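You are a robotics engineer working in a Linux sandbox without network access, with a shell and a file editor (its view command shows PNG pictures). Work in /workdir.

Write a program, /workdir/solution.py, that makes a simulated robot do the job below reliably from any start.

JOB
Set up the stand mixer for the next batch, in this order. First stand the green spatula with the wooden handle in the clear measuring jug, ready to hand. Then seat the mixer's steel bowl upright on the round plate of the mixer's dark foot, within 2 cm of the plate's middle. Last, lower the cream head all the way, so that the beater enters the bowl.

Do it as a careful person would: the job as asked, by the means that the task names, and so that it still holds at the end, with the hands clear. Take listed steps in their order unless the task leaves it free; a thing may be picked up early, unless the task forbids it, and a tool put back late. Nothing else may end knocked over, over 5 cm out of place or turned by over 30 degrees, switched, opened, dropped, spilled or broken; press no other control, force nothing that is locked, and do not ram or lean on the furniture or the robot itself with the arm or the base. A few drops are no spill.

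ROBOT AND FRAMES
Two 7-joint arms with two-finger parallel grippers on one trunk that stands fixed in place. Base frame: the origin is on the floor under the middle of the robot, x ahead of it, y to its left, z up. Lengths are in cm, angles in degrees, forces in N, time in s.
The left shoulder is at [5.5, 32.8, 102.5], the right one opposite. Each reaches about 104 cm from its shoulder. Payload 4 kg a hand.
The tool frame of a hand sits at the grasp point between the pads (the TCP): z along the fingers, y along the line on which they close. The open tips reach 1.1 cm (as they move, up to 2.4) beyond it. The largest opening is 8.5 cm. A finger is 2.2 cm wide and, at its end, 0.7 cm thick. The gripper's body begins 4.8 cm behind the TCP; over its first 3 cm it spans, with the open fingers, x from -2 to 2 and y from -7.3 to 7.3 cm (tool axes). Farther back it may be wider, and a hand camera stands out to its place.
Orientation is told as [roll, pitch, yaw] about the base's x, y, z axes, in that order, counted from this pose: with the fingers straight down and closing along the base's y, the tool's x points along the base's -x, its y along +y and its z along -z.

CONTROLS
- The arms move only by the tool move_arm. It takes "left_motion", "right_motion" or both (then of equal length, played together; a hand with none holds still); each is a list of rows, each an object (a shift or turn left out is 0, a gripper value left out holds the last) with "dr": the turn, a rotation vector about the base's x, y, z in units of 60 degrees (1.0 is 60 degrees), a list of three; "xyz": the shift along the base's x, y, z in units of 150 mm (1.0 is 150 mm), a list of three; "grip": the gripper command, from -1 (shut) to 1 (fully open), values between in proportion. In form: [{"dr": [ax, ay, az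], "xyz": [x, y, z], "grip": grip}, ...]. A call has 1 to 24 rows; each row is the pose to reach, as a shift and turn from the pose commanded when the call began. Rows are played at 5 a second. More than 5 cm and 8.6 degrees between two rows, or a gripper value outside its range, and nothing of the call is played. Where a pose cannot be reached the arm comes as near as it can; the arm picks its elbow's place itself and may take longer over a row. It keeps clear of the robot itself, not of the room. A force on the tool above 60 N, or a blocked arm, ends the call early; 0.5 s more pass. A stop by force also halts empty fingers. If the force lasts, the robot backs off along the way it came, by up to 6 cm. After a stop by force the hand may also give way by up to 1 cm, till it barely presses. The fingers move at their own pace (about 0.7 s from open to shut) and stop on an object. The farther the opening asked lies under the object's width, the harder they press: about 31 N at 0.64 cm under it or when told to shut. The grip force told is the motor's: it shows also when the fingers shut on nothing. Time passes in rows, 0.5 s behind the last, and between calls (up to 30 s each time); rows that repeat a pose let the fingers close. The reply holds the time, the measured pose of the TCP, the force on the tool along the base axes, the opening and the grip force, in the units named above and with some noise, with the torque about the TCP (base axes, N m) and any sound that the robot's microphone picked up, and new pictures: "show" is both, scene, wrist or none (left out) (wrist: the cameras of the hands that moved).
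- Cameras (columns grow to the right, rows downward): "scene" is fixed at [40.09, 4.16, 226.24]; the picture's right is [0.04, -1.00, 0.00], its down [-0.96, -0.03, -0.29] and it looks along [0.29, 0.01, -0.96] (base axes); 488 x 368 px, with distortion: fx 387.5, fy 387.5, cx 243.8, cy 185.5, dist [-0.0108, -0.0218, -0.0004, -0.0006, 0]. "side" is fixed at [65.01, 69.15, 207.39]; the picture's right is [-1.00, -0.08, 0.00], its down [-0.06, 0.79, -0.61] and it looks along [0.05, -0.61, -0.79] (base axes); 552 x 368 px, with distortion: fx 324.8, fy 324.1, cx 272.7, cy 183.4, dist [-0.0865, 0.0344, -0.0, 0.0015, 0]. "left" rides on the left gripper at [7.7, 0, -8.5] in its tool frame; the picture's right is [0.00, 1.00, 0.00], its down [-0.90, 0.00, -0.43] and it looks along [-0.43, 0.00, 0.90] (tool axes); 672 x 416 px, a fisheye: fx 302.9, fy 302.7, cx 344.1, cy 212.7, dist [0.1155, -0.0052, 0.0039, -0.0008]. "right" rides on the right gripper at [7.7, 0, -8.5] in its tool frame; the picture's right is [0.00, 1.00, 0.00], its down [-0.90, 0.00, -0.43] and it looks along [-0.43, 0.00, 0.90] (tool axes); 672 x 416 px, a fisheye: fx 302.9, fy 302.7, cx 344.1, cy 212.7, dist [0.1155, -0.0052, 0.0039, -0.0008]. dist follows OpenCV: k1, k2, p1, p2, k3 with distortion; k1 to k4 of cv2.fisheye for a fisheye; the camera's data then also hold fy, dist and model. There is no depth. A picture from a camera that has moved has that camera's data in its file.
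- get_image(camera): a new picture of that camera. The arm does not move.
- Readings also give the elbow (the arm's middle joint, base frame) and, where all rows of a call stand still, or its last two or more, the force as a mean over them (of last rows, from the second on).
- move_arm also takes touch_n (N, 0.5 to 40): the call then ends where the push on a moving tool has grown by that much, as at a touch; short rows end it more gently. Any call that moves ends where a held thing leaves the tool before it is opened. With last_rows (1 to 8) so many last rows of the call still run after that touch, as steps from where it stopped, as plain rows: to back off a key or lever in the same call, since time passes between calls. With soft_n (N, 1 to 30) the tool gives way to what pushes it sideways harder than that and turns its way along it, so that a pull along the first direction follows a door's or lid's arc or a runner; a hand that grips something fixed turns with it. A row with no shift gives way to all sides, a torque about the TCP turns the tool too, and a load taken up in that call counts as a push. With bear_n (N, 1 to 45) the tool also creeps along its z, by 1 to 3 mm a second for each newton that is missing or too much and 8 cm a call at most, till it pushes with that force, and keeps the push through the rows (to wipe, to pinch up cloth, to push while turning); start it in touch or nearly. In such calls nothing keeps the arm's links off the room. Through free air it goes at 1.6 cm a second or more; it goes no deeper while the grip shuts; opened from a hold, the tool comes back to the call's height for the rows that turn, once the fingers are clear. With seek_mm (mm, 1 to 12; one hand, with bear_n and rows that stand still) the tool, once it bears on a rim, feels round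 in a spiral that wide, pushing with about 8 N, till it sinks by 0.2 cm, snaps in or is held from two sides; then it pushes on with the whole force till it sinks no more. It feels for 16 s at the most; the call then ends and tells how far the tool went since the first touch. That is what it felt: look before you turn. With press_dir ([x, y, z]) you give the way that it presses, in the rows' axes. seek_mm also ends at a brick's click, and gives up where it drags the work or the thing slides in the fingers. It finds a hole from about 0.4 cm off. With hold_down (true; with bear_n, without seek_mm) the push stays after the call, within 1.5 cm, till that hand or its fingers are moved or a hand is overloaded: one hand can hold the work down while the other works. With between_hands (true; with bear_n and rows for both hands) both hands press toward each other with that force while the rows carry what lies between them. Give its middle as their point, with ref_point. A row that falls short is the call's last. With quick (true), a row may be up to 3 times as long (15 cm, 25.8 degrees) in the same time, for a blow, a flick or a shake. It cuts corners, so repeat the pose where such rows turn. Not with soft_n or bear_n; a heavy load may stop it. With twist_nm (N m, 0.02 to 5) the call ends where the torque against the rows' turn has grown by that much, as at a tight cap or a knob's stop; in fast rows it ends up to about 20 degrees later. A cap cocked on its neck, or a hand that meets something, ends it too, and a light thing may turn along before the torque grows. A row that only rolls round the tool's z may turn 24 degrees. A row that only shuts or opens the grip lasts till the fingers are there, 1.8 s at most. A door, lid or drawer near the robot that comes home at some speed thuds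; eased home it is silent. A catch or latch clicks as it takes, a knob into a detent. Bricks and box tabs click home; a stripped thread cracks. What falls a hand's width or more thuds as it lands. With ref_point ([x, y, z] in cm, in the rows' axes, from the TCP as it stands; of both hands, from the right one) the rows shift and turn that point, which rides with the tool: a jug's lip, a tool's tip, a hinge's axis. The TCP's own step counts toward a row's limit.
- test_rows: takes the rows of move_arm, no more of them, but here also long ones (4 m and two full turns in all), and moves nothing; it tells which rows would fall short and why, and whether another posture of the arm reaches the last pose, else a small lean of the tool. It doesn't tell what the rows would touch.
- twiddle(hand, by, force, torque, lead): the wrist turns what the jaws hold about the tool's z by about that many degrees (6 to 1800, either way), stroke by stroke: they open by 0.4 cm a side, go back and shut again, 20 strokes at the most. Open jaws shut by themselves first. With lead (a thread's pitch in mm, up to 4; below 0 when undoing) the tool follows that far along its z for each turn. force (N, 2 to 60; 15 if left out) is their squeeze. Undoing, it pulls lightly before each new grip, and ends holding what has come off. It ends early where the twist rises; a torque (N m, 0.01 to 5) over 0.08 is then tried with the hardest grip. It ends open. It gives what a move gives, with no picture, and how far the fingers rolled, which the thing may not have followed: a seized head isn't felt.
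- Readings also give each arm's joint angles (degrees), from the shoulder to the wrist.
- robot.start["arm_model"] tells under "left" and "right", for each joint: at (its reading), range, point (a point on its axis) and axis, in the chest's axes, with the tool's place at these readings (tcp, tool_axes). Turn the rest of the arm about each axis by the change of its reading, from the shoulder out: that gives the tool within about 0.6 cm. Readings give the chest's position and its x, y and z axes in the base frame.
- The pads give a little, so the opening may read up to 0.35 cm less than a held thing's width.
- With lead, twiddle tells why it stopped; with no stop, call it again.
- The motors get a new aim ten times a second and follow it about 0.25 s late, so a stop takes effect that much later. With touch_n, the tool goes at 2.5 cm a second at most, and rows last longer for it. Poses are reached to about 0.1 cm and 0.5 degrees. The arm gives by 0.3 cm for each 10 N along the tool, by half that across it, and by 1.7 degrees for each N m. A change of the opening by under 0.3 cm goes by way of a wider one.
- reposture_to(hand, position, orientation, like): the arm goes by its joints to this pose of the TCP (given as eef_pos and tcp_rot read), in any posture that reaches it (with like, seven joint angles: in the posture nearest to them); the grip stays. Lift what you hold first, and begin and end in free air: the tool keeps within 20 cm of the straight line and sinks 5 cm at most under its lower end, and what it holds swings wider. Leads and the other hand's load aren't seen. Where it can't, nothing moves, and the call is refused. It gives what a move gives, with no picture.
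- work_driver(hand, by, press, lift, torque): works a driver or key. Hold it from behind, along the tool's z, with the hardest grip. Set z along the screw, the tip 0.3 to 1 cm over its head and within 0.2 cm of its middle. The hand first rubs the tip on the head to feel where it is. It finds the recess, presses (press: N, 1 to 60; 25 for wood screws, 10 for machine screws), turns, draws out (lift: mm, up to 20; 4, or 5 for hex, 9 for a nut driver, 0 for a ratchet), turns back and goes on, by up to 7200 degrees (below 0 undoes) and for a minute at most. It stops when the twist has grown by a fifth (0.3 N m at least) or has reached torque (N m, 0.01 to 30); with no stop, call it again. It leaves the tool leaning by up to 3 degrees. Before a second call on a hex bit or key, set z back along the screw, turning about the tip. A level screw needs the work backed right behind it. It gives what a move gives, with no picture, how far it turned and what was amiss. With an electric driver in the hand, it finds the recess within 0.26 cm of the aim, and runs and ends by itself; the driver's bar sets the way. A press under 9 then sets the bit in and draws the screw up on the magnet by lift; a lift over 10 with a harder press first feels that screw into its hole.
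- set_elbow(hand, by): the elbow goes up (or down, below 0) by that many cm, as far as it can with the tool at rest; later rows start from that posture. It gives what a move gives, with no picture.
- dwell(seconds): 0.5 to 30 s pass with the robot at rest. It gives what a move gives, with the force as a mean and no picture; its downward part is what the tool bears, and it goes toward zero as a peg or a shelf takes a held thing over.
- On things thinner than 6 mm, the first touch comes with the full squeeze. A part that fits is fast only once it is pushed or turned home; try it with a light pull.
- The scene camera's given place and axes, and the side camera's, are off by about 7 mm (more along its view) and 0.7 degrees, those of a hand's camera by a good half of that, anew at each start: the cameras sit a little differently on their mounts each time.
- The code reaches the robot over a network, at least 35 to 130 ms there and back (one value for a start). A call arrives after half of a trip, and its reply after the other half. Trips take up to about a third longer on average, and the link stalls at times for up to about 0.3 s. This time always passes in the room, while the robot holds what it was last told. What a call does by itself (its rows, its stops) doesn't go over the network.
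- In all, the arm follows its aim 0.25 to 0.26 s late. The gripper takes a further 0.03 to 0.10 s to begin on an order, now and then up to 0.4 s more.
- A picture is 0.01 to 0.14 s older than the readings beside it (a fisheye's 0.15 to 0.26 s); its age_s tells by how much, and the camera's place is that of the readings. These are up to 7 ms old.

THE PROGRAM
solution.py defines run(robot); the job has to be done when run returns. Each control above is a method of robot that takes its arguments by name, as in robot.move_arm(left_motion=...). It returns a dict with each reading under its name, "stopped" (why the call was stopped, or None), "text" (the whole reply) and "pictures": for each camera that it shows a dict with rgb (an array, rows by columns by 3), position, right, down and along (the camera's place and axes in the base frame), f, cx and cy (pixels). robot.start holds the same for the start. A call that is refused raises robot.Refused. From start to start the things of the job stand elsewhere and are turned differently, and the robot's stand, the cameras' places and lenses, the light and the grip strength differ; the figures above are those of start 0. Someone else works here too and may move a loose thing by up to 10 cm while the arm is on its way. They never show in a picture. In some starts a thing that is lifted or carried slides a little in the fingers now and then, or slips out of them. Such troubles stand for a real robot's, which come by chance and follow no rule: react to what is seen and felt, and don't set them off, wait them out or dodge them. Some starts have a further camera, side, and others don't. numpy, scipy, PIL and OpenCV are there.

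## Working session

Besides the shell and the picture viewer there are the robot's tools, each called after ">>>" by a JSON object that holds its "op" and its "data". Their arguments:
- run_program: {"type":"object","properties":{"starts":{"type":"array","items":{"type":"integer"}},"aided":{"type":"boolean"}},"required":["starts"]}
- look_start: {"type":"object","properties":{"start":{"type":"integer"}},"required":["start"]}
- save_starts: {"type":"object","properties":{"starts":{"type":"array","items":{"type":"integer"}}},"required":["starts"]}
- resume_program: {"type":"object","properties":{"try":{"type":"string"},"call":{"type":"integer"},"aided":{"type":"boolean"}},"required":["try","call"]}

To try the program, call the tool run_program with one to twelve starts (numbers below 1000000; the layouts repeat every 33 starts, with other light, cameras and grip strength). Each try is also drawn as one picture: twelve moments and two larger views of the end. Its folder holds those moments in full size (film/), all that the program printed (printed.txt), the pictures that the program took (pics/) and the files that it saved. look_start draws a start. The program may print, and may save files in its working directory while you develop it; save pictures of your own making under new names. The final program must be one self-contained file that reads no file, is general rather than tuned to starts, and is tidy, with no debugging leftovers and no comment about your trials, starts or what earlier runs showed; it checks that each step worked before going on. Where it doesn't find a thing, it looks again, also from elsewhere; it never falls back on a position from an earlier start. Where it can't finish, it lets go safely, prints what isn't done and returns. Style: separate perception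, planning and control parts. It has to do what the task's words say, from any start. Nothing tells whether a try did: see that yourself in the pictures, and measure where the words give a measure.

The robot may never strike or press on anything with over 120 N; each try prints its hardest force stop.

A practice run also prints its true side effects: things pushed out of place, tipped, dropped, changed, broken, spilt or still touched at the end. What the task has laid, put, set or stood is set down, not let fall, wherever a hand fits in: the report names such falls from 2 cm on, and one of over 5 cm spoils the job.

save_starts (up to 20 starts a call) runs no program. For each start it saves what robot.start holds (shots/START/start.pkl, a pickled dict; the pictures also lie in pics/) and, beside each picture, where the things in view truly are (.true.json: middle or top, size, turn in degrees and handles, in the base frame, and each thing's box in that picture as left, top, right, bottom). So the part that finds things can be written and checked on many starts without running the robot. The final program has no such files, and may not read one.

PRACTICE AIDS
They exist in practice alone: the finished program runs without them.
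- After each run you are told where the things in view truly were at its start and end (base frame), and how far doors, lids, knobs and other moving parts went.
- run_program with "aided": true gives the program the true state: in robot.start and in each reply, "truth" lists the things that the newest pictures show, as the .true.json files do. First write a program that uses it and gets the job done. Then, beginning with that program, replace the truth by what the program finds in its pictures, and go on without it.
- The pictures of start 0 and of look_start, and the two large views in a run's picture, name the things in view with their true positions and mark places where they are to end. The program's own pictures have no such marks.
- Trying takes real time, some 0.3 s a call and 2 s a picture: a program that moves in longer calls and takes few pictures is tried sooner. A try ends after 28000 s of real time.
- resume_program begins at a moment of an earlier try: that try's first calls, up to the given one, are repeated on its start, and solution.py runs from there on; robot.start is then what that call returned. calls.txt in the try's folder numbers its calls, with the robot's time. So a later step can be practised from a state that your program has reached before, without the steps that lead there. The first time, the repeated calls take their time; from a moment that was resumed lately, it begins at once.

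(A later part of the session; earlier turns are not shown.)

```bash
cd /workdir; cat src/30_models.py src/32_view.py
```

```text
# ======================================================================================
# Perception: how the things look
# ======================================================================================

AROUND = unit(np.array([side for side in itertools.product((-1, 0, 1), repeat=3) if any(side)]))


class Body:
    """A convex piece of a thing, whose silhouette shows as an edge of the given look."""

    def __init__(self, points, look, clear=False, pose=np.eye(4)):
        self.look, self.clear, self.window = look, clear, None
        self.points = carry(pose, points[ConvexHull(points).vertices])
        sides = AROUND @ pose[:3, :3].T
        self.planes = np.c_[sides, -(self.points @ sides.T).max(0)]

    def curve(self, eye):
        """The silhouette seen from `eye`, counterclockwise."""
        towards = unit(self.points - eye)
        ahead = towards.mean(0)
        seen = towards @ frame(eye, ahead, np.roll(ahead, 1) * [1, -1, 1] + 0.01)[:3, :3]
        if seen[:, 2].min() < 0.05:
            return self.points[:0]
        order = ConvexHull(seen[:, :2] / seen[:, 2:]).vertices[::-1]
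        return self.points[np.r_[order, order[0]]]

    def blocks(self, eye, points):
        """Whether the piece stands between the eye and each of the points."""
        at_eye = self.planes[:, :3] @ eye + self.planes[:, 3] + 0.45
        at_point = points @ self.planes[:, :3].T + self.planes[:, 3] + 0.45
        crossing = at_eye / (at_eye - at_point + 1e-9)
        enters = np.where(at_eye > 0, np.where(at_point < 0, crossing, 2), 0).max(1)
        leaves = np.where((at_eye <= 0) & (at_point > 0), crossing, 1).min(1)
        return enters < leaves


@dataclass
class Ring:
    """A level circle on a thing; with `window`, it shows only through that other ring."""
    radius: float
    height: float
    look: str
    window: object = None
    clear = True

    def curve(self, eye):
        return circle(self.radius, self.height)

    def lets_see(self, eye, points):
        part = (self.height - points[:, 2:]) / (eye[2] - points[:, 2:])
        return (eye[2] > self.height) & (norm((points + (eye - points) * part)[:, :2]) < self.radius - 0.3)


def rounded(corners, radius):
    """Points on a solid that is grown by `radius` from the given corners."""
    return (np.array(corners, float)[:, None] + radius * AROUND).reshape(-1, 3)


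def prism(profile, half_width):
    """The corners of a solid with this (x, z) profile."""
    return [(x, y, z) for x, z in profile for y in (-half_width, half_width)]


def slab(outline, half_thickness):
    """The corners of a flat piece with this (x, half width) outline."""
    return np.array([(x, side * y, z) for x, y in outline for side in (-1, 1)
                     for z in (-half_thickness, half_thickness)])


def revolved(profile, count=32):
    return np.vstack([circle(radius, height, count) for radius, height in profile])


@cache
def mixer_model(head_angle):
    corners = [(x, y, 0) for x in (-7.05, 20.8) for y in (-9.1, 9.1)]
    foot = np.vstack([revolved([(2.6, 0.2), (3.2, 1.0), (3.2, 2.4), (2.8, 3.3), (1.8, 3.7)], 16) + corner
                      for corner in corners])
    column = rounded(prism([(13.75, 2), (21.2, 2), (21.2, 21.9), (13.75, 21.9)], 4.4), 1.0)
    housing = rounded(prism([(1.4, 1), (-26.6, 1), (-26.6, 6.3), (-21.2, 10.85), (1.4, 10.85)], 5.2), 1.0)
    hub = revolved([(4.25, -2.3), (4.25, -0.1)], 24) - EX * 20.65
    bar = rounded([BAR - EY * BAR_HALF, BAR + EY * BAR_HALF], 0.5)
    head = head_pose(np.eye(4), head_angle)
    return [Body(foot, "dark"), Body(column, "dark"), Ring(PLATE_RADIUS, PLATE_TOP, "bright"),
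            Body(housing, "cream", pose=head), Body(hub, "dark", pose=head), Body(bar, "dark", pose=head)]


FIRST_HEAD_PIECE = 3
RIM = Ring(BOWL_RADIUS, BOWL_HEIGHT, "line")
MODELS = {
    "mixer": mixer_model(HEAD_RAISED),
    "bowl": [RIM, Ring(4.4, 1.1, "line", RIM),
             Body(revolved([(4.5, 0.1), (6.8, 2.3), (8.35, 4.3), (9.3, 7.0), (9.8, 10), (BOWL_RADIUS, BOWL_HEIGHT)]),
                  "step")],
    "jug": [Ring(4.05, 0.15, "thread"), Ring(JUG_RADIUS, JUG_HEIGHT, "faint"),
            Body(revolved([(5.05, 0.1), (JUG_RADIUS, JUG_HEIGHT)]), "faint", clear=True)],
    "spatula": [Body(slab([(3.0, 1.1), (4.4, 2.0), (6.4, 2.6), (12.5, 2.7), (13.3, 1.6)], 0.2), "green", True),
                Body(slab([(-13.4, 0.3), (-13.0, 0.7), (-12, 0.9), (2.9, 0.7)], 0.35), "brown", True)],
    "bag": [Body(np.array(prism([(-6.8, 0), (6.8, 0), (6.8, 29.6), (-6.8, 29.6)], 12.8)), "brown")],
}


def finger_pieces(opening):
    """Convex pieces, in the tool frame, that cover the fingers as the hand's camera sees them."""
    half, tip = opening / 2, finger_reach(opening)
    pad = [(half, tip), (half + 0.8, tip), (half + 1.5, tip - 3), (half, tip - 4.5)]
    links = [(half + 0.2, tip - 4.6), (half + 2.6, tip - 4.9), (half / 2 + 4, -7), (half / 2 + 4, -9.5), (0.6, -9.5)]
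    pieces = [np.array([(x * depth, side * y, z) for y, z in outline for x in (-1, 1)])
              for outline, depth in ((pad, 1.1), (links, 1.6)) for side in (-1, 1)]
    return pieces + [np.array([(x, y, z) for x in (-2, 2) for y in (-4, 4) for z in (-6.4, -9)])]


# ======================================================================================
# Perception: pictures
# ======================================================================================

def sample(image, pixels):
    """The image's values at a two-dimensional array of pixel places."""
    pixels = pixels.astype(np.float32)
    return cv2.remap(image, pixels[..., 0], pixels[..., 1], cv2.INTER_LINEAR, borderMode=cv2.BORDER_REPLICATE)


class View:
    """One picture, with its camera's data and a mask of the pixels that the robot doesn't hide."""

    def __init__(self, camera, picture, arm_balls, opening=None):
        self.camera, self.picture = camera, picture
        self.nominal = frame(np.array(picture["position"]), np.array(picture["along"]), np.array(picture["right"]))
        rgb = np.asarray(picture["rgb"], np.float32)
        red, green, blue = np.moveaxis(np.log(cv2.GaussianBlur(rgb, (0, 0), 0.9) + 12), -1, 0)
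        over_red, over_blue = green - red, green - blue
        over_red, over_blue = over_red - np.median(over_red), over_blue - np.median(over_blue)
        self.light = np.log(cv2.GaussianBlur(rgb.mean(-1), (0, 0), 0.6) + 12)
        self.green = np.clip(np.minimum(over_red, over_blue), 0, 0.35)
        self.brown = np.clip(np.minimum(-1.5 * over_red, over_blue), 0, 0.4)
        self.yellow = np.clip(over_blue - over_red / 2, -0.2, 0.3)
        self.gaudy = (np.maximum(np.abs(over_red), np.abs(over_blue)) > 0.35).astype(np.float32)
        self.free = self.unhidden(arm_balls, opening)

    def project(self, local):
        """Pixels for points in the camera's frame."""
        data = self.picture
        k, (x, y, z) = data["dist"], np.moveaxis(local, -1, 0)
        if data["model"] == "fisheye":
            r = np.hypot(x, y) + 1e-9
            t = np.minimum(np.arctan2(r, z), 1.5)
            scale = t * np.polyval([k[3], k[2], k[1], k[0], 1], t * t) / r
            x, y = x * scale, y * scale
        else:
            x, y = x / np.maximum(z, 1), y / np.maximum(z, 1)
            r2 = np.minimum(x * x + y * y, 1.6)
            scale = np.polyval([k[4], k[1], k[0], 1], r2)
            x, y = (x * scale + 2 * k[2] * x * y + k[3] * (r2 + 2 * x * x),
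                    y * scale + 2 * k[3] * x * y + k[2] * (r2 + 2 * y * y))
        return np.stack([data["f"] * x + data["cx"], data["fy"] * y + data["cy"]], -1)

    def unhidden(self, arm_balls, opening):
        hidden = np.zeros(self.light.shape, np.uint8)
        pieces = [carry(inv(self.nominal), rounded([ball[:3]], ball[3])) for ball in arm_balls]
        pieces = [piece for piece in pieces if piece[:, 2].min() > 1]
        if opening is not None:
            to_camera = inv(shift(LENS) @ about(EY, -LENS_TILT) @ about(EZ, np.pi / 2))
            pieces += [carry(to_camera, np.vstack([piece, (piece + np.roll(piece, 2, 0)) / 2]))
                       for piece in finger_pieces(opening)]
        for piece in pieces:
            cv2.fillConvexPoly(hidden, cv2.convexHull(self.project(piece).clip(-3000, 3000).astype(np.int32)), 1)
        hidden = cv2.dilate(hidden, np.ones((3, 3) if opening is None else (17, 17), np.uint8))
        if opening is not None:
            column, row = np.meshgrid(*map(np.arange, hidden.shape[::-1]))
            hidden[np.hypot(column - self.picture["cx"], row - self.picture["cy"]) > 1.2 * self.picture["f"]] = 1
        return np.pad(1.0 - hidden[2:-2, 2:-2], 2).astype(np.float32)

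    @cached_property
    def dark(self):
        """From -1 to 1: how much each pixel looks like the mixer's dark parts."""
        return np.clip((np.median(self.light[self.free > 0]) - 0.42 - self.light) / 0.2, -1, 1)

    def strength(self, look, pixels):
        """How much each step along each row of pixels, from inside to outside, looks like that edge."""
        def rise(image):
            profile = sample(image, pixels)
            return np.roll(profile, -1, 1) - np.roll(profile, 1, 1)

        def crest():
            profile = sample(self.light, pixels)
            return 2 * profile - np.roll(profile, -2, 1) - np.roll(profile, 2, 1)
        contrast = {
            "dark": lambda: rise(self.light) / 0.15,
            "bright": lambda: -rise(self.light) / 0.15,
            "step": lambda: np.abs(rise(self.light)) / 0.08,
            "cream": lambda: np.hypot(rise(self.light), 3 * rise(self.yellow)) / 0.12,
            "green": lambda: -rise(self.green) / 0.08,
            "brown": lambda: -rise(self.brown) / 0.08,
            "line": lambda: np.hypot(rise(self.light), crest()) / 0.1,
            "thread": lambda: np.abs(crest()) / 0.08,
            "faint": lambda: np.hypot(rise(self.light), 0.7 * crest()) / 0.04,
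        }[look]()
        return np.maximum(contrast, 0)


@dataclass
class Edges:
    """Points of a thing's outline in one view, and the edges found across the outline there."""
    camera: str
    slopes: np.ndarray      # pixels that a point goes outward, by the thing's pose and the camera's
    offsets: np.ndarray     # pixels from each point to its edge
    weights: np.ndarray
    scale: np.ndarray       # pixels in a centimetre
    support: np.ndarray     # how much more of an edge there is at each point than beside it
    part: np.ndarray
    points: np.ndarray


def outline(view, eye, pose, model, blockers):
    """The thing's visible outline: points and directions in its own frame, and their pieces' numbers."""
    local_eye, found = carry(inv(pose), origin(eye)), []
    spacing = max(0.4, 3 * norm(local_eye) / view.picture["f"])
    for number, piece in enumerate(model):
        curve = piece.curve(local_eye)
        if len(curve) < 2:
            continue
        run = np.r_[0, np.cumsum(norm(np.diff(curve, axis=0)))]
        at = np.arange(spacing / 2, run[-1], spacing)
        index = np.searchsorted(run, at) - 1
        along = unit(curve[index + 1] - curve[index])
        points = curve[index] + along * (at - run[index])[:, None]
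        seen = np.ones(len(points), bool)
        if piece.window:
            seen = piece.window.lets_see(local_eye, points)
        others = [] if piece.window else [(pose, other) for other in model if other is not piece]
        for place, other in others + blockers:
            if not other.clear:
                seen &= ~other.blocks(carry(inv(place), origin(eye)), carry(inv(place) @ pose, points))
        found.append(np.c_[points, along, np.full(len(points), number)][seen])
    found = np.vstack(found + [np.empty((0, 7))])
    return found[:, :3], found[:, 3:6], found[:, 6].astype(int)


def find_edges(view, eye, pose, model, blockers, reach):
    """Look for the thing's edges within about `reach` cm of where this pose puts them."""
    points, along, part = outline(view, eye, pose, model, blockers)
    relative = inv(eye) @ pose
    local = carry(relative, points)
    pixels = view.project(local)
    seen = (sample(view.free, pixels[None])[0] > 0.5) & (local[:, 2] > 2) if len(points) else np.zeros(0, bool)
    if seen.sum() < 6:
        return None
    points, along, part, local, pixels = (values[seen] for values in (points, along, part, local, pixels))
    jacobian = np.stack([view.project(local + 0.01 * axis) - pixels for axis in np.eye(3)], -1) / 0.01
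    tangent = unit((jacobian @ (along @ relative[:3, :3].T)[..., None])[..., 0])
    normal = tangent[:, ::-1] * [-1, 1]
    outward = (normal[:, None] @ jacobian)[:, 0]
    own = outward @ relative[:3, :3]
    slopes = np.c_[own, np.cross(points, own), -outward, -np.cross(local, outward)]

    scale = view.picture["f"] / norm(local)
    width = np.maximum(reach * scale, 1.5)
    steps = np.arange(-int(2 * width.max()) - 9, int(2 * width.max()) + 10)
    rows = pixels[:, None] + steps[:, None] * normal[:, None]
    strength = np.zeros(rows.shape[:2])
    for number in np.unique(part):
        here = part == number
        strength[here] = np.mean([view.strength(model[number].look, rows[here] + aside * tangent[here, None])
                                  for aside in (-1, 0, 1)], 0)
    strength[:, :2] = strength[:, -2:] = 0
    strength *= sample(view.free, rows)
    before, after = np.roll(strength, 1, 1), np.roll(strength, -1, 1)
    peaks = np.where((strength >= before) & (strength > after), strength ** 2 / (1 + strength ** 2), 0)
    best = (peaks * np.exp(-0.5 * (steps / width[:, None]) ** 2)).argmax(1)
    at = np.arange(len(best)), best
    offsets = steps[best] + 0.5 * (after - before)[at] / (2 * strength - before - after + 1e-6)[at]

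    near = np.maximum(1.3, 0.15 * scale)[:, None]
    on, *beside = ((peaks * np.exp(-0.5 * ((steps - centre * near) / near) ** 2)).max(1) for centre in (0, -4, 4))
    return Edges(view.camera, slopes, offsets.clip(steps[0], steps[-1]), peaks[at], scale,
                 on - np.mean(beside, 0), part, points)


# ======================================================================================
# Perception: what is believed
# ======================================================================================

CAMERAS = ("scene", "side") + HANDS
SLOTS = {name: slice(6 * i, 6 * i + 6) for i, name in enumerate(CAMERAS + tuple(MODELS))}
LOOSE = np.array([4, 4, 0.1, 0.2 * DEG, 0.2 * DEG, 15 * DEG])
NUDGED = np.array([0.15, 0.15, 0, 0, 0, 0.2 * DEG])
DRIFT = np.array([0.03] * 3 + [0.03 * DEG] * 3)


@dataclass
class Belief:
    """The poses of the things and the errors of the cameras' mounts, with their joint covariance."""
    poses: dict
    covariance: np.ndarray
    head_angle: float = HEAD_RAISED

    @classmethod
    def initial(cls):
        fixed, riding = [0.6, 0.6, 1.4] + [0.6 * DEG] * 3, [0.35, 0.35, 0.8] + [0.4 * DEG] * 3
        spreads = np.concatenate([fixed, fixed, riding, riding] + [LOOSE] * len(MODELS))
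        return cls({camera: np.eye(4) for camera in CAMERAS}, np.diag(spreads ** 2))

    def eye(self, view):
        return view.nominal @ self.poses[view.camera]

    def model(self, name):
        return mixer_model(self.head_angle) if name == "mixer" else MODELS.get(name, [])

    def placing(self, name, pose, spread=LOOSE, pivot=None):
        """The belief with this thing put anew, loose by `spread` in its own frame or the pivot's."""
        lever = np.eye(4) if pivot is None else inv(pose) @ pivot
        turn = lever[:3, :3]
        mapping = np.block([[turn, np.cross(origin(lever), turn.T).T], [np.zeros((3, 3)), turn]])
        covariance, slot = self.covariance.copy(), SLOTS[name]
        covariance[slot], covariance[:, slot] = 0, 0
        covariance[slot, slot] = mapping @ np.diag(np.square(spread)) @ mapping.T
        return replace(self, poses={**self.poses, name: pose}, covariance=covariance)

    def loosened(self, name):
        """The belief with a little more play for this thing and the cameras, so that it never sets hard."""
        play = np.zeros(len(self.covariance))
        play[:6 * len(CAMERAS)], play[SLOTS[name]] = np.tile(DRIFT, len(CAMERAS)), NUDGED
        return replace(self, covariance=self.covariance + np.diag(play ** 2))

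    def without(self, name):
        return replace(self, poses={key: pose for key, pose in self.poses.items() if key != name})

    def blockers(self, name):
        return [(pose, piece) for other, pose in self.poses.items() if other != name
                for piece in self.model(other) if not piece.clear]

    def sees(self, name, view, points):
        """The pixels of these points of the named thing, and whether each is in plain view."""
        eye = self.eye(view)
        local = (points - origin(eye)) @ eye[:3, :3]
        pixels = view.project(local)
        seen = (sample(view.free, pixels) > 0.5) & (local[..., 2] > 2)
        for pose, piece in self.blockers(name):
            seen[seen] = ~piece.blocks(carry(inv(pose), origin(eye)), carry(inv(pose), points[seen]))
        return pixels, seen

    def edges(self, name, views, reach):
        found = [find_edges(view, self.eye(view), self.poses[name], self.model(name), self.blockers(name), reach)
                 for view in views]
        return [edges for edges in found if edges]

    def support(self, name, views, first_piece=0):
        """From about 0 to 1: how well the views' edges bear out the thing's outline. Near views count most."""
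        total, weights = 0, 1
        for edges in self.edges(name, views, 0.2):
            counted = edges.support[edges.part >= first_piece]
            weight = np.median(edges.scale).clip(1, 8) / max(len(counted), 60)
            total, weights = total + weight * counted.sum(), weights + weight * len(counted)
        return total / weights

    def fitted(self, name, views, reaches=(1.6, 1.0, 0.6, 0.3, 0.2)):
        """The belief after drawing the thing's outline onto the edges of the views."""
        prior, state, now = inv(self.covariance), np.zeros(len(self.covariance)), self
        for reach in reaches:
            rows, offsets, weights, scales = [np.empty((0, len(state)))], [[]], [[]], [[]]
            for edges in now.edges(name, views, reach):
                row = np.zeros((len(edges.slopes), len(state)))
                row[:, SLOTS[name]], row[:, SLOTS[edges.camera]] = edges.slopes[:, :6], edges.slopes[:, 6:]
                error = np.hypot(0.6, (0.05 + 0.25 * reach) * edges.scale)
                rows.append(row)
                offsets.append(edges.offsets)
                weights.append(edges.weights * min(1, 40 / len(row)) / error ** 2)
                scales.append(np.maximum(0.5 * reach * edges.scale, 1))
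            rows, offsets, weights, scales = map(np.concatenate, (rows, offsets, weights, scales))
            step = np.zeros_like(state)
            for widening in (3, 1.5, 1):
                robust = weights / (1 + ((offsets - rows @ step) / (scales * widening)) ** 2)
                information = prior + rows.T @ (rows * robust[:, None])
                step = np.linalg.solve(information, rows.T @ (robust * offsets) - prior @ state)
            state = state + step
            now = Belief({key: pose @ shift(state[SLOTS[key]][:3]) @ spin(state[SLOTS[key]][3:])
                          for key, pose in self.poses.items()}, inv(information), self.head_angle)
        return now
```

```bash
cd /workdir; cat src/34_search.py src/36_eyes.py
```

```text
# ======================================================================================
# Perception: searching
# ======================================================================================

@dataclass
class Patch:
    """A rectangle of places on the worktop, on which pictures are laid out flat."""
    low: np.ndarray
    high: np.ndarray
    step: float
    border: float       # the maps reach this much farther than the places

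    def places(self, height=0.0, padded=False):
        pad = self.pad if padded else 0
        x, y = (low + self.step * np.arange(-pad, int((high - low) / self.step) + pad)
                for low, high in zip(self.low[:2], self.high[:2]))
        return vec(x[:, None], y, WORKTOP + height)

    @property
    def pad(self):
        return int(self.border / self.step) + 1

    def flatten(self, belief, name, view, image, height):
        """The image as it lies at this height, and where that level is in plain view."""
        eye, places = belief.eye(view), self.places(height, padded=True)
        stride = max(1, int(1.3 / self.step))
        seen = np.kron(belief.sees(name, view, places[::stride, ::stride])[1], np.ones((stride, stride), np.float32))
        return sample(image, view.project((places - origin(eye)) @ eye[:3, :3])), seen[:len(places), :places.shape[1]]

    def blend(self, belief, name, views, colour, height, unseen):
        """The mean of the views' colour maps at this height, with a value for what none of them sees."""
        flats = [self.flatten(belief, name, view, colour(view), height) for view in views]
        count = sum(seen for _, seen in flats)
        return np.where(count, sum(flat * seen for flat, seen in flats) / np.maximum(count, 1), unseen)

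    def offset(self, padded, point):
        """For each place, the map's value at that offset from it."""
        i, j = self.pad + np.round(point[:2] / self.step).astype(int)
        return padded[i:len(padded) + i - 2 * self.pad, j:padded.shape[1] + j - 2 * self.pad]

    def peaks(self, score, count, radius=3.0):
        """Indices of the best scores above zero, no two of them within `radius`."""
        score, reach, found = score.copy(), int(radius / self.step), []
        while len(found) < count and score.max() > 0:
            i, j = np.unravel_index(score.argmax(), score.shape)
            score[max(i - reach, 0):i + reach + 1, max(j - reach, 0):j + reach + 1] = 0
            found.append((i, j))
        return found


def frame_points(low, high, height, spacing=4.0):
    """Points along the sides of a level rectangle."""
    corners = np.array([low, (high[0], low[1]), high, (low[0], high[1]), low], float)
    points = np.vstack([np.linspace(a, b, max(int(norm(b - a) / spacing), 1), endpoint=False)
                        for a, b in zip(corners, corners[1:])])
    return vec(*points.T, height)


def greenness(view):
    return np.clip(view.green / 0.1 - 1, -1, 1)


def brownness(view):
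    return np.clip(view.brown / 0.12 - 1, -1, 1)


def darkness(view):
    return view.dark


# Points of a thing, the colour that they should have (or lack, with a weight below 0), and a weight.
PATTERNS = {
    "mixer": [(frame_points((-8.5, -10), (21, 10), 3), darkness, 1.0),
              (frame_points((-13.5, -15), (27, 15), 1), darkness, -1.0),
              (frame_points((-2, -2), (2, 2), 3), darkness, -0.15),
              (frame_points((15, -2), (19, 2), 14), darkness, 0.2),
              (frame_points((15, -3), (21, 3), 33), darkness, -0.3),
              (frame_points((7, -3), (13, 3), 43), darkness, -0.3)],
    "bag": [(frame_points((-5.5, -11.5), (5.5, 11.5), height), brownness, 0.5) for height in (2, 28)]
           + [(frame_points((-10, -16), (10, 16), height), brownness, -0.15) for height in (2, 28)],
}


def pattern_votes(belief, name, views, low, high, count):
    """Poses at which the views show the thing's pattern of colours, the best first, with their scores."""
    patch = Patch(low, high, 1.25, 32)
    maps = {level: patch.blend(belief, name, views, *level, -0.2)
            for level in {(colour, points[0, 2]) for points, colour, _ in PATTERNS[name]}}
    yaws = np.arange(0, 360, 6) * DEG
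    scores = np.array([sum(weight / len(points) * sum(patch.offset(maps[colour, points[0, 2]], point)
                                                      for point in carry(about(EZ, yaw), points))
                           for points, colour, weight in PATTERNS[name]) for yaw in yaws])
    scores /= sum(abs(weight) for _, _, weight in PATTERNS[name])
    places, score = patch.places(), scores.max(0)
    score[norm(places[..., :2]) < 38] = 0
    return [(shift(places[at]) @ about(EZ, yaws[scores[(slice(None), *at)].argmax()]), score[at])
            for at in patch.peaks(score, count)]


BLADE_MIDDLE = EX * 9
SPATULA_PATTERN = [(frame_points((6, -1.5), (12, 1.5), 0, 2), greenness, 1.0),
                   (frame_points((1, -4.5), (15.5, 4.5), 0, 5), greenness, -0.5),
                   (vec(np.arange(-12, 2.5, 2), 0, 0), brownness, 0.8),
                   (frame_points((-15.5, -2.8), (1, 2.8), 0, 5), brownness, -0.3)]


def spatula_match(belief, views, poses):
    """From -1 to 1 for each pose: how well the views show the spatula's colours there."""
    total = 0
    for points, colour, weight in SPATULA_PATTERN:
        sights = [belief.sees("spatula", view, carry(poses, points)) for view in views]
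        shown = sum(sample(colour(view), pixels) * seen for view, (pixels, seen) in zip(views, sights))
        total = total + weight * (shown / (sum(seen for _, seen in sights) + 0.3)).mean(1)
    return total / sum(abs(weight) for _, _, weight in SPATULA_PATTERN)


def spatula_votes(belief, name, views, low, high, count):
    """Poses of the spatula, lying or leaning, with its blade at the greenest spots; the best first."""
    patch, heights = Patch(low, high, 1.3, 0), [SPATULA_MID] + ([2.5, 4.5, 7, 10] if len(views) > 1 else [])
    green = []
    for height in heights:
        flats = [patch.flatten(belief, name, view, greenness(view), height) for view in views]
        mean = sum((flat + 0.7) * seen for flat, seen in flats) / (sum(seen for _, seen in flats) + 1)
        green.append(ndimage.uniform_filter(mean, 3))
    green, votes = np.array(green), []
    for at in patch.peaks(green.max(0), count + 2, 5):
        place = patch.places(heights[green[(slice(None), *at)].argmax()], padded=True)[at]
        x, y, yaw = grid(*[np.arange(-2, 2.1, 1)] * 2, np.arange(0, 360, 6) * DEG)
        flat = standing(place[0] + x, place[1] + y, yaw, SPATULA_MID) @ shift(-BLADE_MIDDLE)
        yaw, dip, move = grid(np.arange(0, 360, 8) * DEG, np.radians([-10, 0, 10, 22, 35, 48, 60, 70]), np.arange(7))
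        moves = np.r_[np.zeros((1, 3)), np.eye(3), -np.eye(3)] * 1.3
        free = shift(place + moves[move]) @ about(EZ, yaw) @ about(EY, dip) @ shift(-BLADE_MIDDLE)
        free = free[carry(free, np.outer([-1, 1], SPATULA_TIP))[..., 2].min(1) > WORKTOP - 1]
        for poses, handicap in ((flat, 0), (free, 0.05))[:len(heights)]:
            match = spatula_match(belief, views, poses) - handicap
            votes.append((poses[match.argmax()], match.max()))
    if "jug" in belief.poses:
        poses = spatula_stances(origin(belief.poses["jug"]))
        match = spatula_match(belief, views, poses)
        votes.append((poses[match.argmax()], match.max()))
    return sorted(votes, key=lambda vote: -vote[1])[:count]


def spatula_stances(jug):
    """The ways in which the spatula can stand in the jug: its tip on the floor, its handle against the rim."""
    side, aside, back, twist = grid(np.arange(0, 360, 10) * DEG, [-2, 0, 2], [0, 1.5, 3], np.radians([0, 60, 120]))
    tip = jug + EZ * JUG_FLOOR - heading(side) * back[:, None] + heading(side + np.pi / 2) * aside[:, None]
    rim = jug + EZ * JUG_HEIGHT + heading(side) * (JUG_RADIUS - 0.7)
    return frame(tip, tip - rim, heading(side + twist)) @ about(EY, -np.pi / 2) @ shift(-SPATULA_TIP)


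TAKEN = [("bowl", EX * 0, 13), ("mixer", EX * 0, 14), ("mixer", EX * 14, 14), ("bag", -EY * 7, 10), ("bag", EY * 7, 10)]


def ring_map(patch, belief, name, view, ring):
    """For each place, how clearly the view shows this ring of a thing that stands there."""
    blur = 0.4 * patch.step * view.picture["f"] / norm(origin(view.nominal) - (patch.low + patch.high) / 2)
    flat, seen = patch.flatten(belief, name, view, cv2.GaussianBlur(view.light, (0, 0), max(blur, 0.1)), ring.height)
    dx, dy, dxx, dxy, dyy = (ndimage.gaussian_filter(flat, 1.0, order)
                             for order in ((1, 0), (0, 1), (2, 0), (1, 1), (0, 2)))
    slope = 0 if ring.look == "thread" else 0.7
    energy = slope * (dx * dx + dy * dy) + dxx * dxx + dyy * dyy
    floor = 0.5 * cv2.GaussianBlur(energy, (0, 0), 1.5 / patch.step) + 0.006 ** 2
    crossing = []
    for c, s, _ in heading(np.arange(12) * 15 * DEG):
        power = slope * (c * dx + s * dy) ** 2 + (c * c * dxx + 2 * c * s * dxy + s * s * dyy) ** 2
        crossing.append(power / (power + floor) * seen)
    total = 0
    for step in range(48):
        sector = (step + 1) // 2
        point = heading(step * 7.5 * DEG) * ring.radius
        total = total + patch.offset(crossing[sector % 12], point) - patch.offset(crossing[(sector + 6) % 12], point)
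    return total / 48


def ring_votes(belief, name, views, low, high, count, height=0.0):
    """Poses at which the views show the rings of the bowl or the jug, the best first, with their scores."""
    patch = Patch(low, high, 0.3 if name == "jug" else 0.5, 11)
    rings = [replace(piece, height=piece.height + height) for piece in MODELS[name] if isinstance(piece, Ring)]
    places, score = patch.places(height), 0
    for view in views:
        first, second = (ring_map(patch, belief, name, view, ring) for ring in rings)
        here = ndimage.maximum_filter(first + 0.7 * ndimage.maximum_filter(second, 3), 3)
        score = score + np.maximum(here, 0) ** 2
    score = np.sqrt(score) * (norm(places[..., :2]) > 38)
    if name == "jug":
        # The worktop shows through the clear jug, so nothing gaudy can be where it stands.
        gaudy = patch.blend(belief, name, views, lambda view: view.gaudy, 1.5, 0)
        score *= np.clip(1.2 - 3 * patch.offset(ndimage.uniform_filter(gaudy, int(10 / patch.step)), EX * 0), 0.2, 1)
    for other, middle, radius in TAKEN * (not height):
        if other != name and other in belief.poses:
            score[apart(places, carry(belief.poses[other], middle)) < radius] = 0
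    return [(shift(places[at]), score[at]) for at in patch.peaks(score, count)]


TURNS = np.arange(-180, 180, 2) * DEG
BOWL_HANDLE = ndimage.zoom(vec([10.8, 11.8, 12.7, 13.2, 13.3, 13.3, 13.1, 12.4, 11.4, 10.4], 0,
                               [12.9, 12.9, 12.4, 11.4, 10.3, 9.2, 8.0, 7.1, 6.9, 6.9]), (2.4, 1), order=1)


def bar_evidence(belief, view, curve):
    """For each further turn of the bowl, how clearly the view shows a thin bar along this curve on it."""
    bowl, local = belief.poses["bowl"], carry(about(EZ, TURNS), curve)
    eye = carry(inv(bowl), origin(belief.eye(view)))
    scale = view.picture["f"] / norm(eye - EZ * 10)
    pixels, seen = belief.sees("bowl", view, carry(bowl, local))
    seen[seen] = ~MODELS["bowl"][-1].blocks(eye, local[seen] - 0.8 * heading(bearing(local[seen])))
    along = np.gradient(pixels, axis=1)
    across = unit(along)[..., ::-1] * [-1, 1]
    slopes = np.stack([ndimage.gaussian_filter(view.light, 0.7, order) for order in ((0, 1), (1, 0))], -1)
    texture = cv2.GaussianBlur((slopes ** 2).sum(-1), (0, 0), max(3, 1.5 * scale)) + 0.004 ** 2

    def edge(aside):
        at = pixels + across * np.copysign(max(1, abs(aside) * scale), aside)
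        over, beside = ((sample(slopes, at) * way).sum(-1) ** 2 for way in (across, unit(along)))
        return (over - beside) / (over + beside + sample(texture, at))
    sides = np.mean([np.maximum(edge(0.3 * side), edge(0.5 * side)) for side in (-1, 1)], 0)
    return ((sides - 0.1) * seen * norm(along)).sum(1) / np.sqrt(scale) / 10


def handle_votes(belief, views):
    """For each further turn of the bowl, the views' votes for its handle: a bar that doesn't run on outward."""
    beyond = BOWL_HANDLE[:12] + EX * 4
    return sum(ndimage.maximum_filter1d(bar_evidence(belief, view, BOWL_HANDLE)
                                        - bar_evidence(belief, view, beyond).clip(0), 3, mode="wrap") for view in views)


def front_edge(belief, views):
    """The worktop's front edge: the clearest long line that has the things behind it."""
    things = np.array([origin(belief.poses[name]) for name in ("mixer", "bowl", "jug") if name in belief.poses])
    middle = things[0]
    patch = Patch(middle - 90, middle + 90, 0.6, 0)
    flats = [patch.flatten(belief, "", view, view.light, 0) for view in views]
    slopes = [(*(ndimage.gaussian_filter(flat, 1.2, order) for order in ((1, 0), (0, 1))), seen)
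              for flat, seen in flats]
    corner, best = patch.places(padded=True)[0, 0], (-np.inf, None)
    for yaw in bearing(middle) + np.arange(-60, 61, 1.5) * DEG:
        across, along = heading(yaw), heading(yaw + np.pi / 2)
        depths = np.arange(36, max((things @ across).min() - 4, 37), 0.6)
        line = depths[:, None, None] * across + (middle @ along + np.arange(-55, 56, 2))[:, None] * along
        cells = (line - corner)[..., 1::-1] / patch.step
        score = 0
        for dx, dy, seen in slopes:
            step, cross = (sample((dx * v[0] + dy * v[1]).astype(np.float32), cells) for v in (across, along))
            clear = (np.tanh(np.abs(step) / 0.03) - np.tanh(np.abs(cross) / 0.03)) * sample(seen, cells)
            score = score + ndimage.maximum_filter1d(clear.mean(1), 3)
        if score.max() > best[0]:
            best = score.max(), standing(*(across * depths[score.argmax()])[:2], yaw)
    return best[1]


# ======================================================================================
# Perception: keeping track of the things
# ======================================================================================

SEARCHES = {"mixer": (pattern_votes, 5), "bag": (pattern_votes, 10), "spatula": (spatula_votes, 3),
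            "bowl": (ring_votes, 3), "jug": (ring_votes, 3)}       # who names candidates, and how many
LEAST_VOTE = {"mixer": 0.1, "bag": 0.3, "spatula": 0.4, "bowl": 0.3, "jug": 0.42}
LEAST_SUPPORT = {"mixer": 0.3, "bag": 0.2, "spatula": 0.22, "bowl": 0.22, "jug": 0.14}
TILTED = np.array([2, 2, 2, 10 * DEG, 10 * DEG, 10 * DEG])
GRIP_PLAY = {"spatula": [1.5, 0.1, 0.5, 1.5 * DEG, 8 * DEG, 1.5 * DEG],       # in the tool frame
             "bowl": [0.7, 0.3, 0.7, 5 * DEG, 5 * DEG, 5 * DEG]}
SLIPS = {"spatula": [(EX * slide, EY * swing)       # a shift in the thing's frame, and degrees of turn in the tool's
                     for slide in (0, -2, 2, -4, 4) for swing in (0, -10, 10, -25, 25, -40, 40)],
         "bowl": [(-EZ * slide, vec(sag, swing, 0))
                  for slide in (0, 1.7, 3.4) for sag in (0, -10, 10) for swing in (0, -12, 12, -27, 27, -42, 42)]}
CLEAR_SUPPORT = 0.42
WITHIN_REACH = vec(-20, -125, WORKTOP), vec(115, 125, WORKTOP)


def around(place, reach=20):
    return place - vec(reach, reach, 0), place + vec(reach, reach, 0)


class Eyes:
    """Turns views into knowledge of the scene."""

    def __init__(self):
        self.belief, self.edge = Belief.initial(), None

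    def scene(self):
        things = {name: self.belief.poses.get(name) for name in MODELS}
        return Scene(head_angle=self.belief.head_angle, edge=self.edge, **things)

    @staticmethod
    def focus(views):
        """A first guess at the middle of the workplace: where the scene camera is aimed."""
        eye = next(view.nominal for view in views if view.camera == "scene")
        return origin(eye) + eye[:3, 2] * (WORKTOP + 10 - eye[2, 3]) / eye[2, 2]

    def put(self, name, pose, spread=TILTED / 2):
        self.belief = self.belief.placing(name, pose, spread)

    def votes(self, name, views, low, high):
        belief, (voter, count) = self.belief, SEARCHES[name]
        votes = voter(belief, name, views, low, high, count)
        if name == "bowl" and "mixer" in belief.poses:
            votes += voter(belief, name, views, *around(origin(belief.poses["mixer"]), 12), 1, PLATE_TOP)
        if name == "bowl" and name in belief.poses:
            votes = [(pose @ about(EZ, yaw_of(belief.poses[name])), vote) for pose, vote in votes]
        return votes

    def search(self, name, views, region, least_vote):
        """The belief with the thing where the views bear it out best in the region, and its support."""
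        best = 0, 0, self.belief
        for pose, vote in self.votes(name, views, *region):
            if vote > least_vote:
                level = abs(pose[2, 2]) > 0.9999 and pose[2, 3] < WORKTOP + 1
                fit = self.belief.placing(name, pose, LOOSE if level else TILTED).fitted(name, views)
                support = fit.support(name, views)
                best = max(best, (vote * support, support, fit), key=lambda entry: entry[0])
        return best[2], best[1]

    def follow(self, name, views, region):
        """Like `search`, but a known thing is only refined, unless it shows clearly better elsewhere."""
        fit, support = self.search(name, views, region, LEAST_VOTE[name])
        if name in self.belief.poses:
            kept = self.belief.loosened(name).fitted(name, views)
            kept_support = kept.support(name, views)
            if kept_support > 0.8 * support:
                return kept, kept_support
        return fit, support

    def accept(self, name, fit, support):
        """Take on the fit if the views bear it out well enough; returns whether they do."""
        if support > LEAST_SUPPORT[name]:
            self.belief = fit
        return support > LEAST_SUPPORT[name]

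    def find(self, name, views):
        found = self.accept(name, *self.follow(name, views, WITHIN_REACH))
        if found and name == "spatula":
            self.settle_spatula(views)
        return found

    def settle_spatula(self, views):
        """Pictures tell heights poorly, so a spatula that seems to lie nearly flat is taken to do so."""
        spatula = self.belief.poses["spatula"]
        if carry(spatula, np.outer([-1, 1], SPATULA_TIP))[:, 2].max() < WORKTOP + SPATULA_MID + 1.3:
            flat = standing(*origin(spatula)[:2], yaw_of(spatula), SPATULA_MID)
            self.belief = self.belief.placing("spatula", flat).fitted("spatula", views)

    def track(self, name, views):
        return self.accept(name, *self.follow(name, views, around(origin(self.belief.poses[name]))))

    def stays(self, name, views):
        """Whether views that are too poor to refine the thing's pose show it where it was."""
        place = origin(self.belief.poses[name])
        fit, support = self.follow(name, views, around(place))
        return support > 0.6 * LEAST_SUPPORT[name] and apart(origin(fit.poses[name]), place) < 2

    def spot_jug(self, views, place):
        """Find the jug in close views of this place, which leave little doubt."""
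        return self.accept("jug", *self.search("jug", views, around(place), 1.5 * LEAST_VOTE["jug"]))

    def map_room(self, views):
        """Find the worktop's front edge and the tall paper bag, which the arms have to mind.

        Till it is seen, the bowl's handle is taken to be on the side that is hidden from the robot."""
        self.edge = front_edge(self.belief, views)
        self.find("bag", views)
        bowl = self.belief.poses["bowl"]
        self.put("bowl", bowl @ about(EZ, yaw_of(self.edge) - yaw_of(bowl)), LOOSE)

    def jug_places(self, views):
        """Places on the worktop where the jug seems to stand, the likeliest first."""
        found = []
        for pose, vote in ring_votes(self.belief, "jug", views, *WITHIN_REACH, 14):
            if carry(inv(self.edge), origin(pose))[0] > 2:
                fit = self.belief.placing("jug", pose).fitted("jug", views)
                found.append((vote * fit.support("jug", views), origin(fit.poses["jug"])))
        return [place for _, place in sorted(found, key=lambda entry: -entry[0])[:4]]

    def see_bowl_handle(self, views):
        """Turn the bowl to where its handle shows; in doubt it stays as it was."""
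        turn = TURNS[(handle_votes(self.belief, views) - 0.5 * np.abs(np.sin(TURNS / 2))).argmax()]
        self.put("bowl", self.belief.poses["bowl"] @ about(EZ, turn), LOOSE)
        self.belief = self.belief.fitted("bowl", views)

    def in_hand(self, name, pose, tool, views):
        """The pose of a held thing, which may have slid or sagged from the given one; None if it doesn't show.

        Large slips are tried only while no small one is clearly borne out."""
        best = 0, None
        for move, turn in sorted(SLIPS[name], key=lambda slip: np.hypot(norm(slip[0]) * 5, norm(slip[1]))):
            if np.hypot(norm(move) * 5, norm(turn)) > 16 and best[0] > CLEAR_SUPPORT:
                break
            guess = tool @ spin(np.radians(turn)) @ inv(tool) @ pose @ shift(move)
            fit = self.belief.placing(name, guess, GRIP_PLAY[name], tool).fitted(name, views)
            support = fit.support(name, views)
            if support > 1.1 * best[0]:
                best = support, fit
        return self.belief.poses[name] if self.accept(name, best[1], best[0]) else None

    def see_head(self, views):
        """Find the angle at which the views bear out the head's outline best."""
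        def support(angle):
            return replace(self.belief, head_angle=angle).support("mixer", views, FIRST_HEAD_PIECE)
        rough = max(np.arange(0, 51, 2.5) * DEG, key=support)
        angle = max(np.clip(rough + np.arange(-2, 2.1, 0.5) * DEG, 0, HEAD_RAISED), key=support)
        self.belief = replace(self.belief, head_angle=angle)
```

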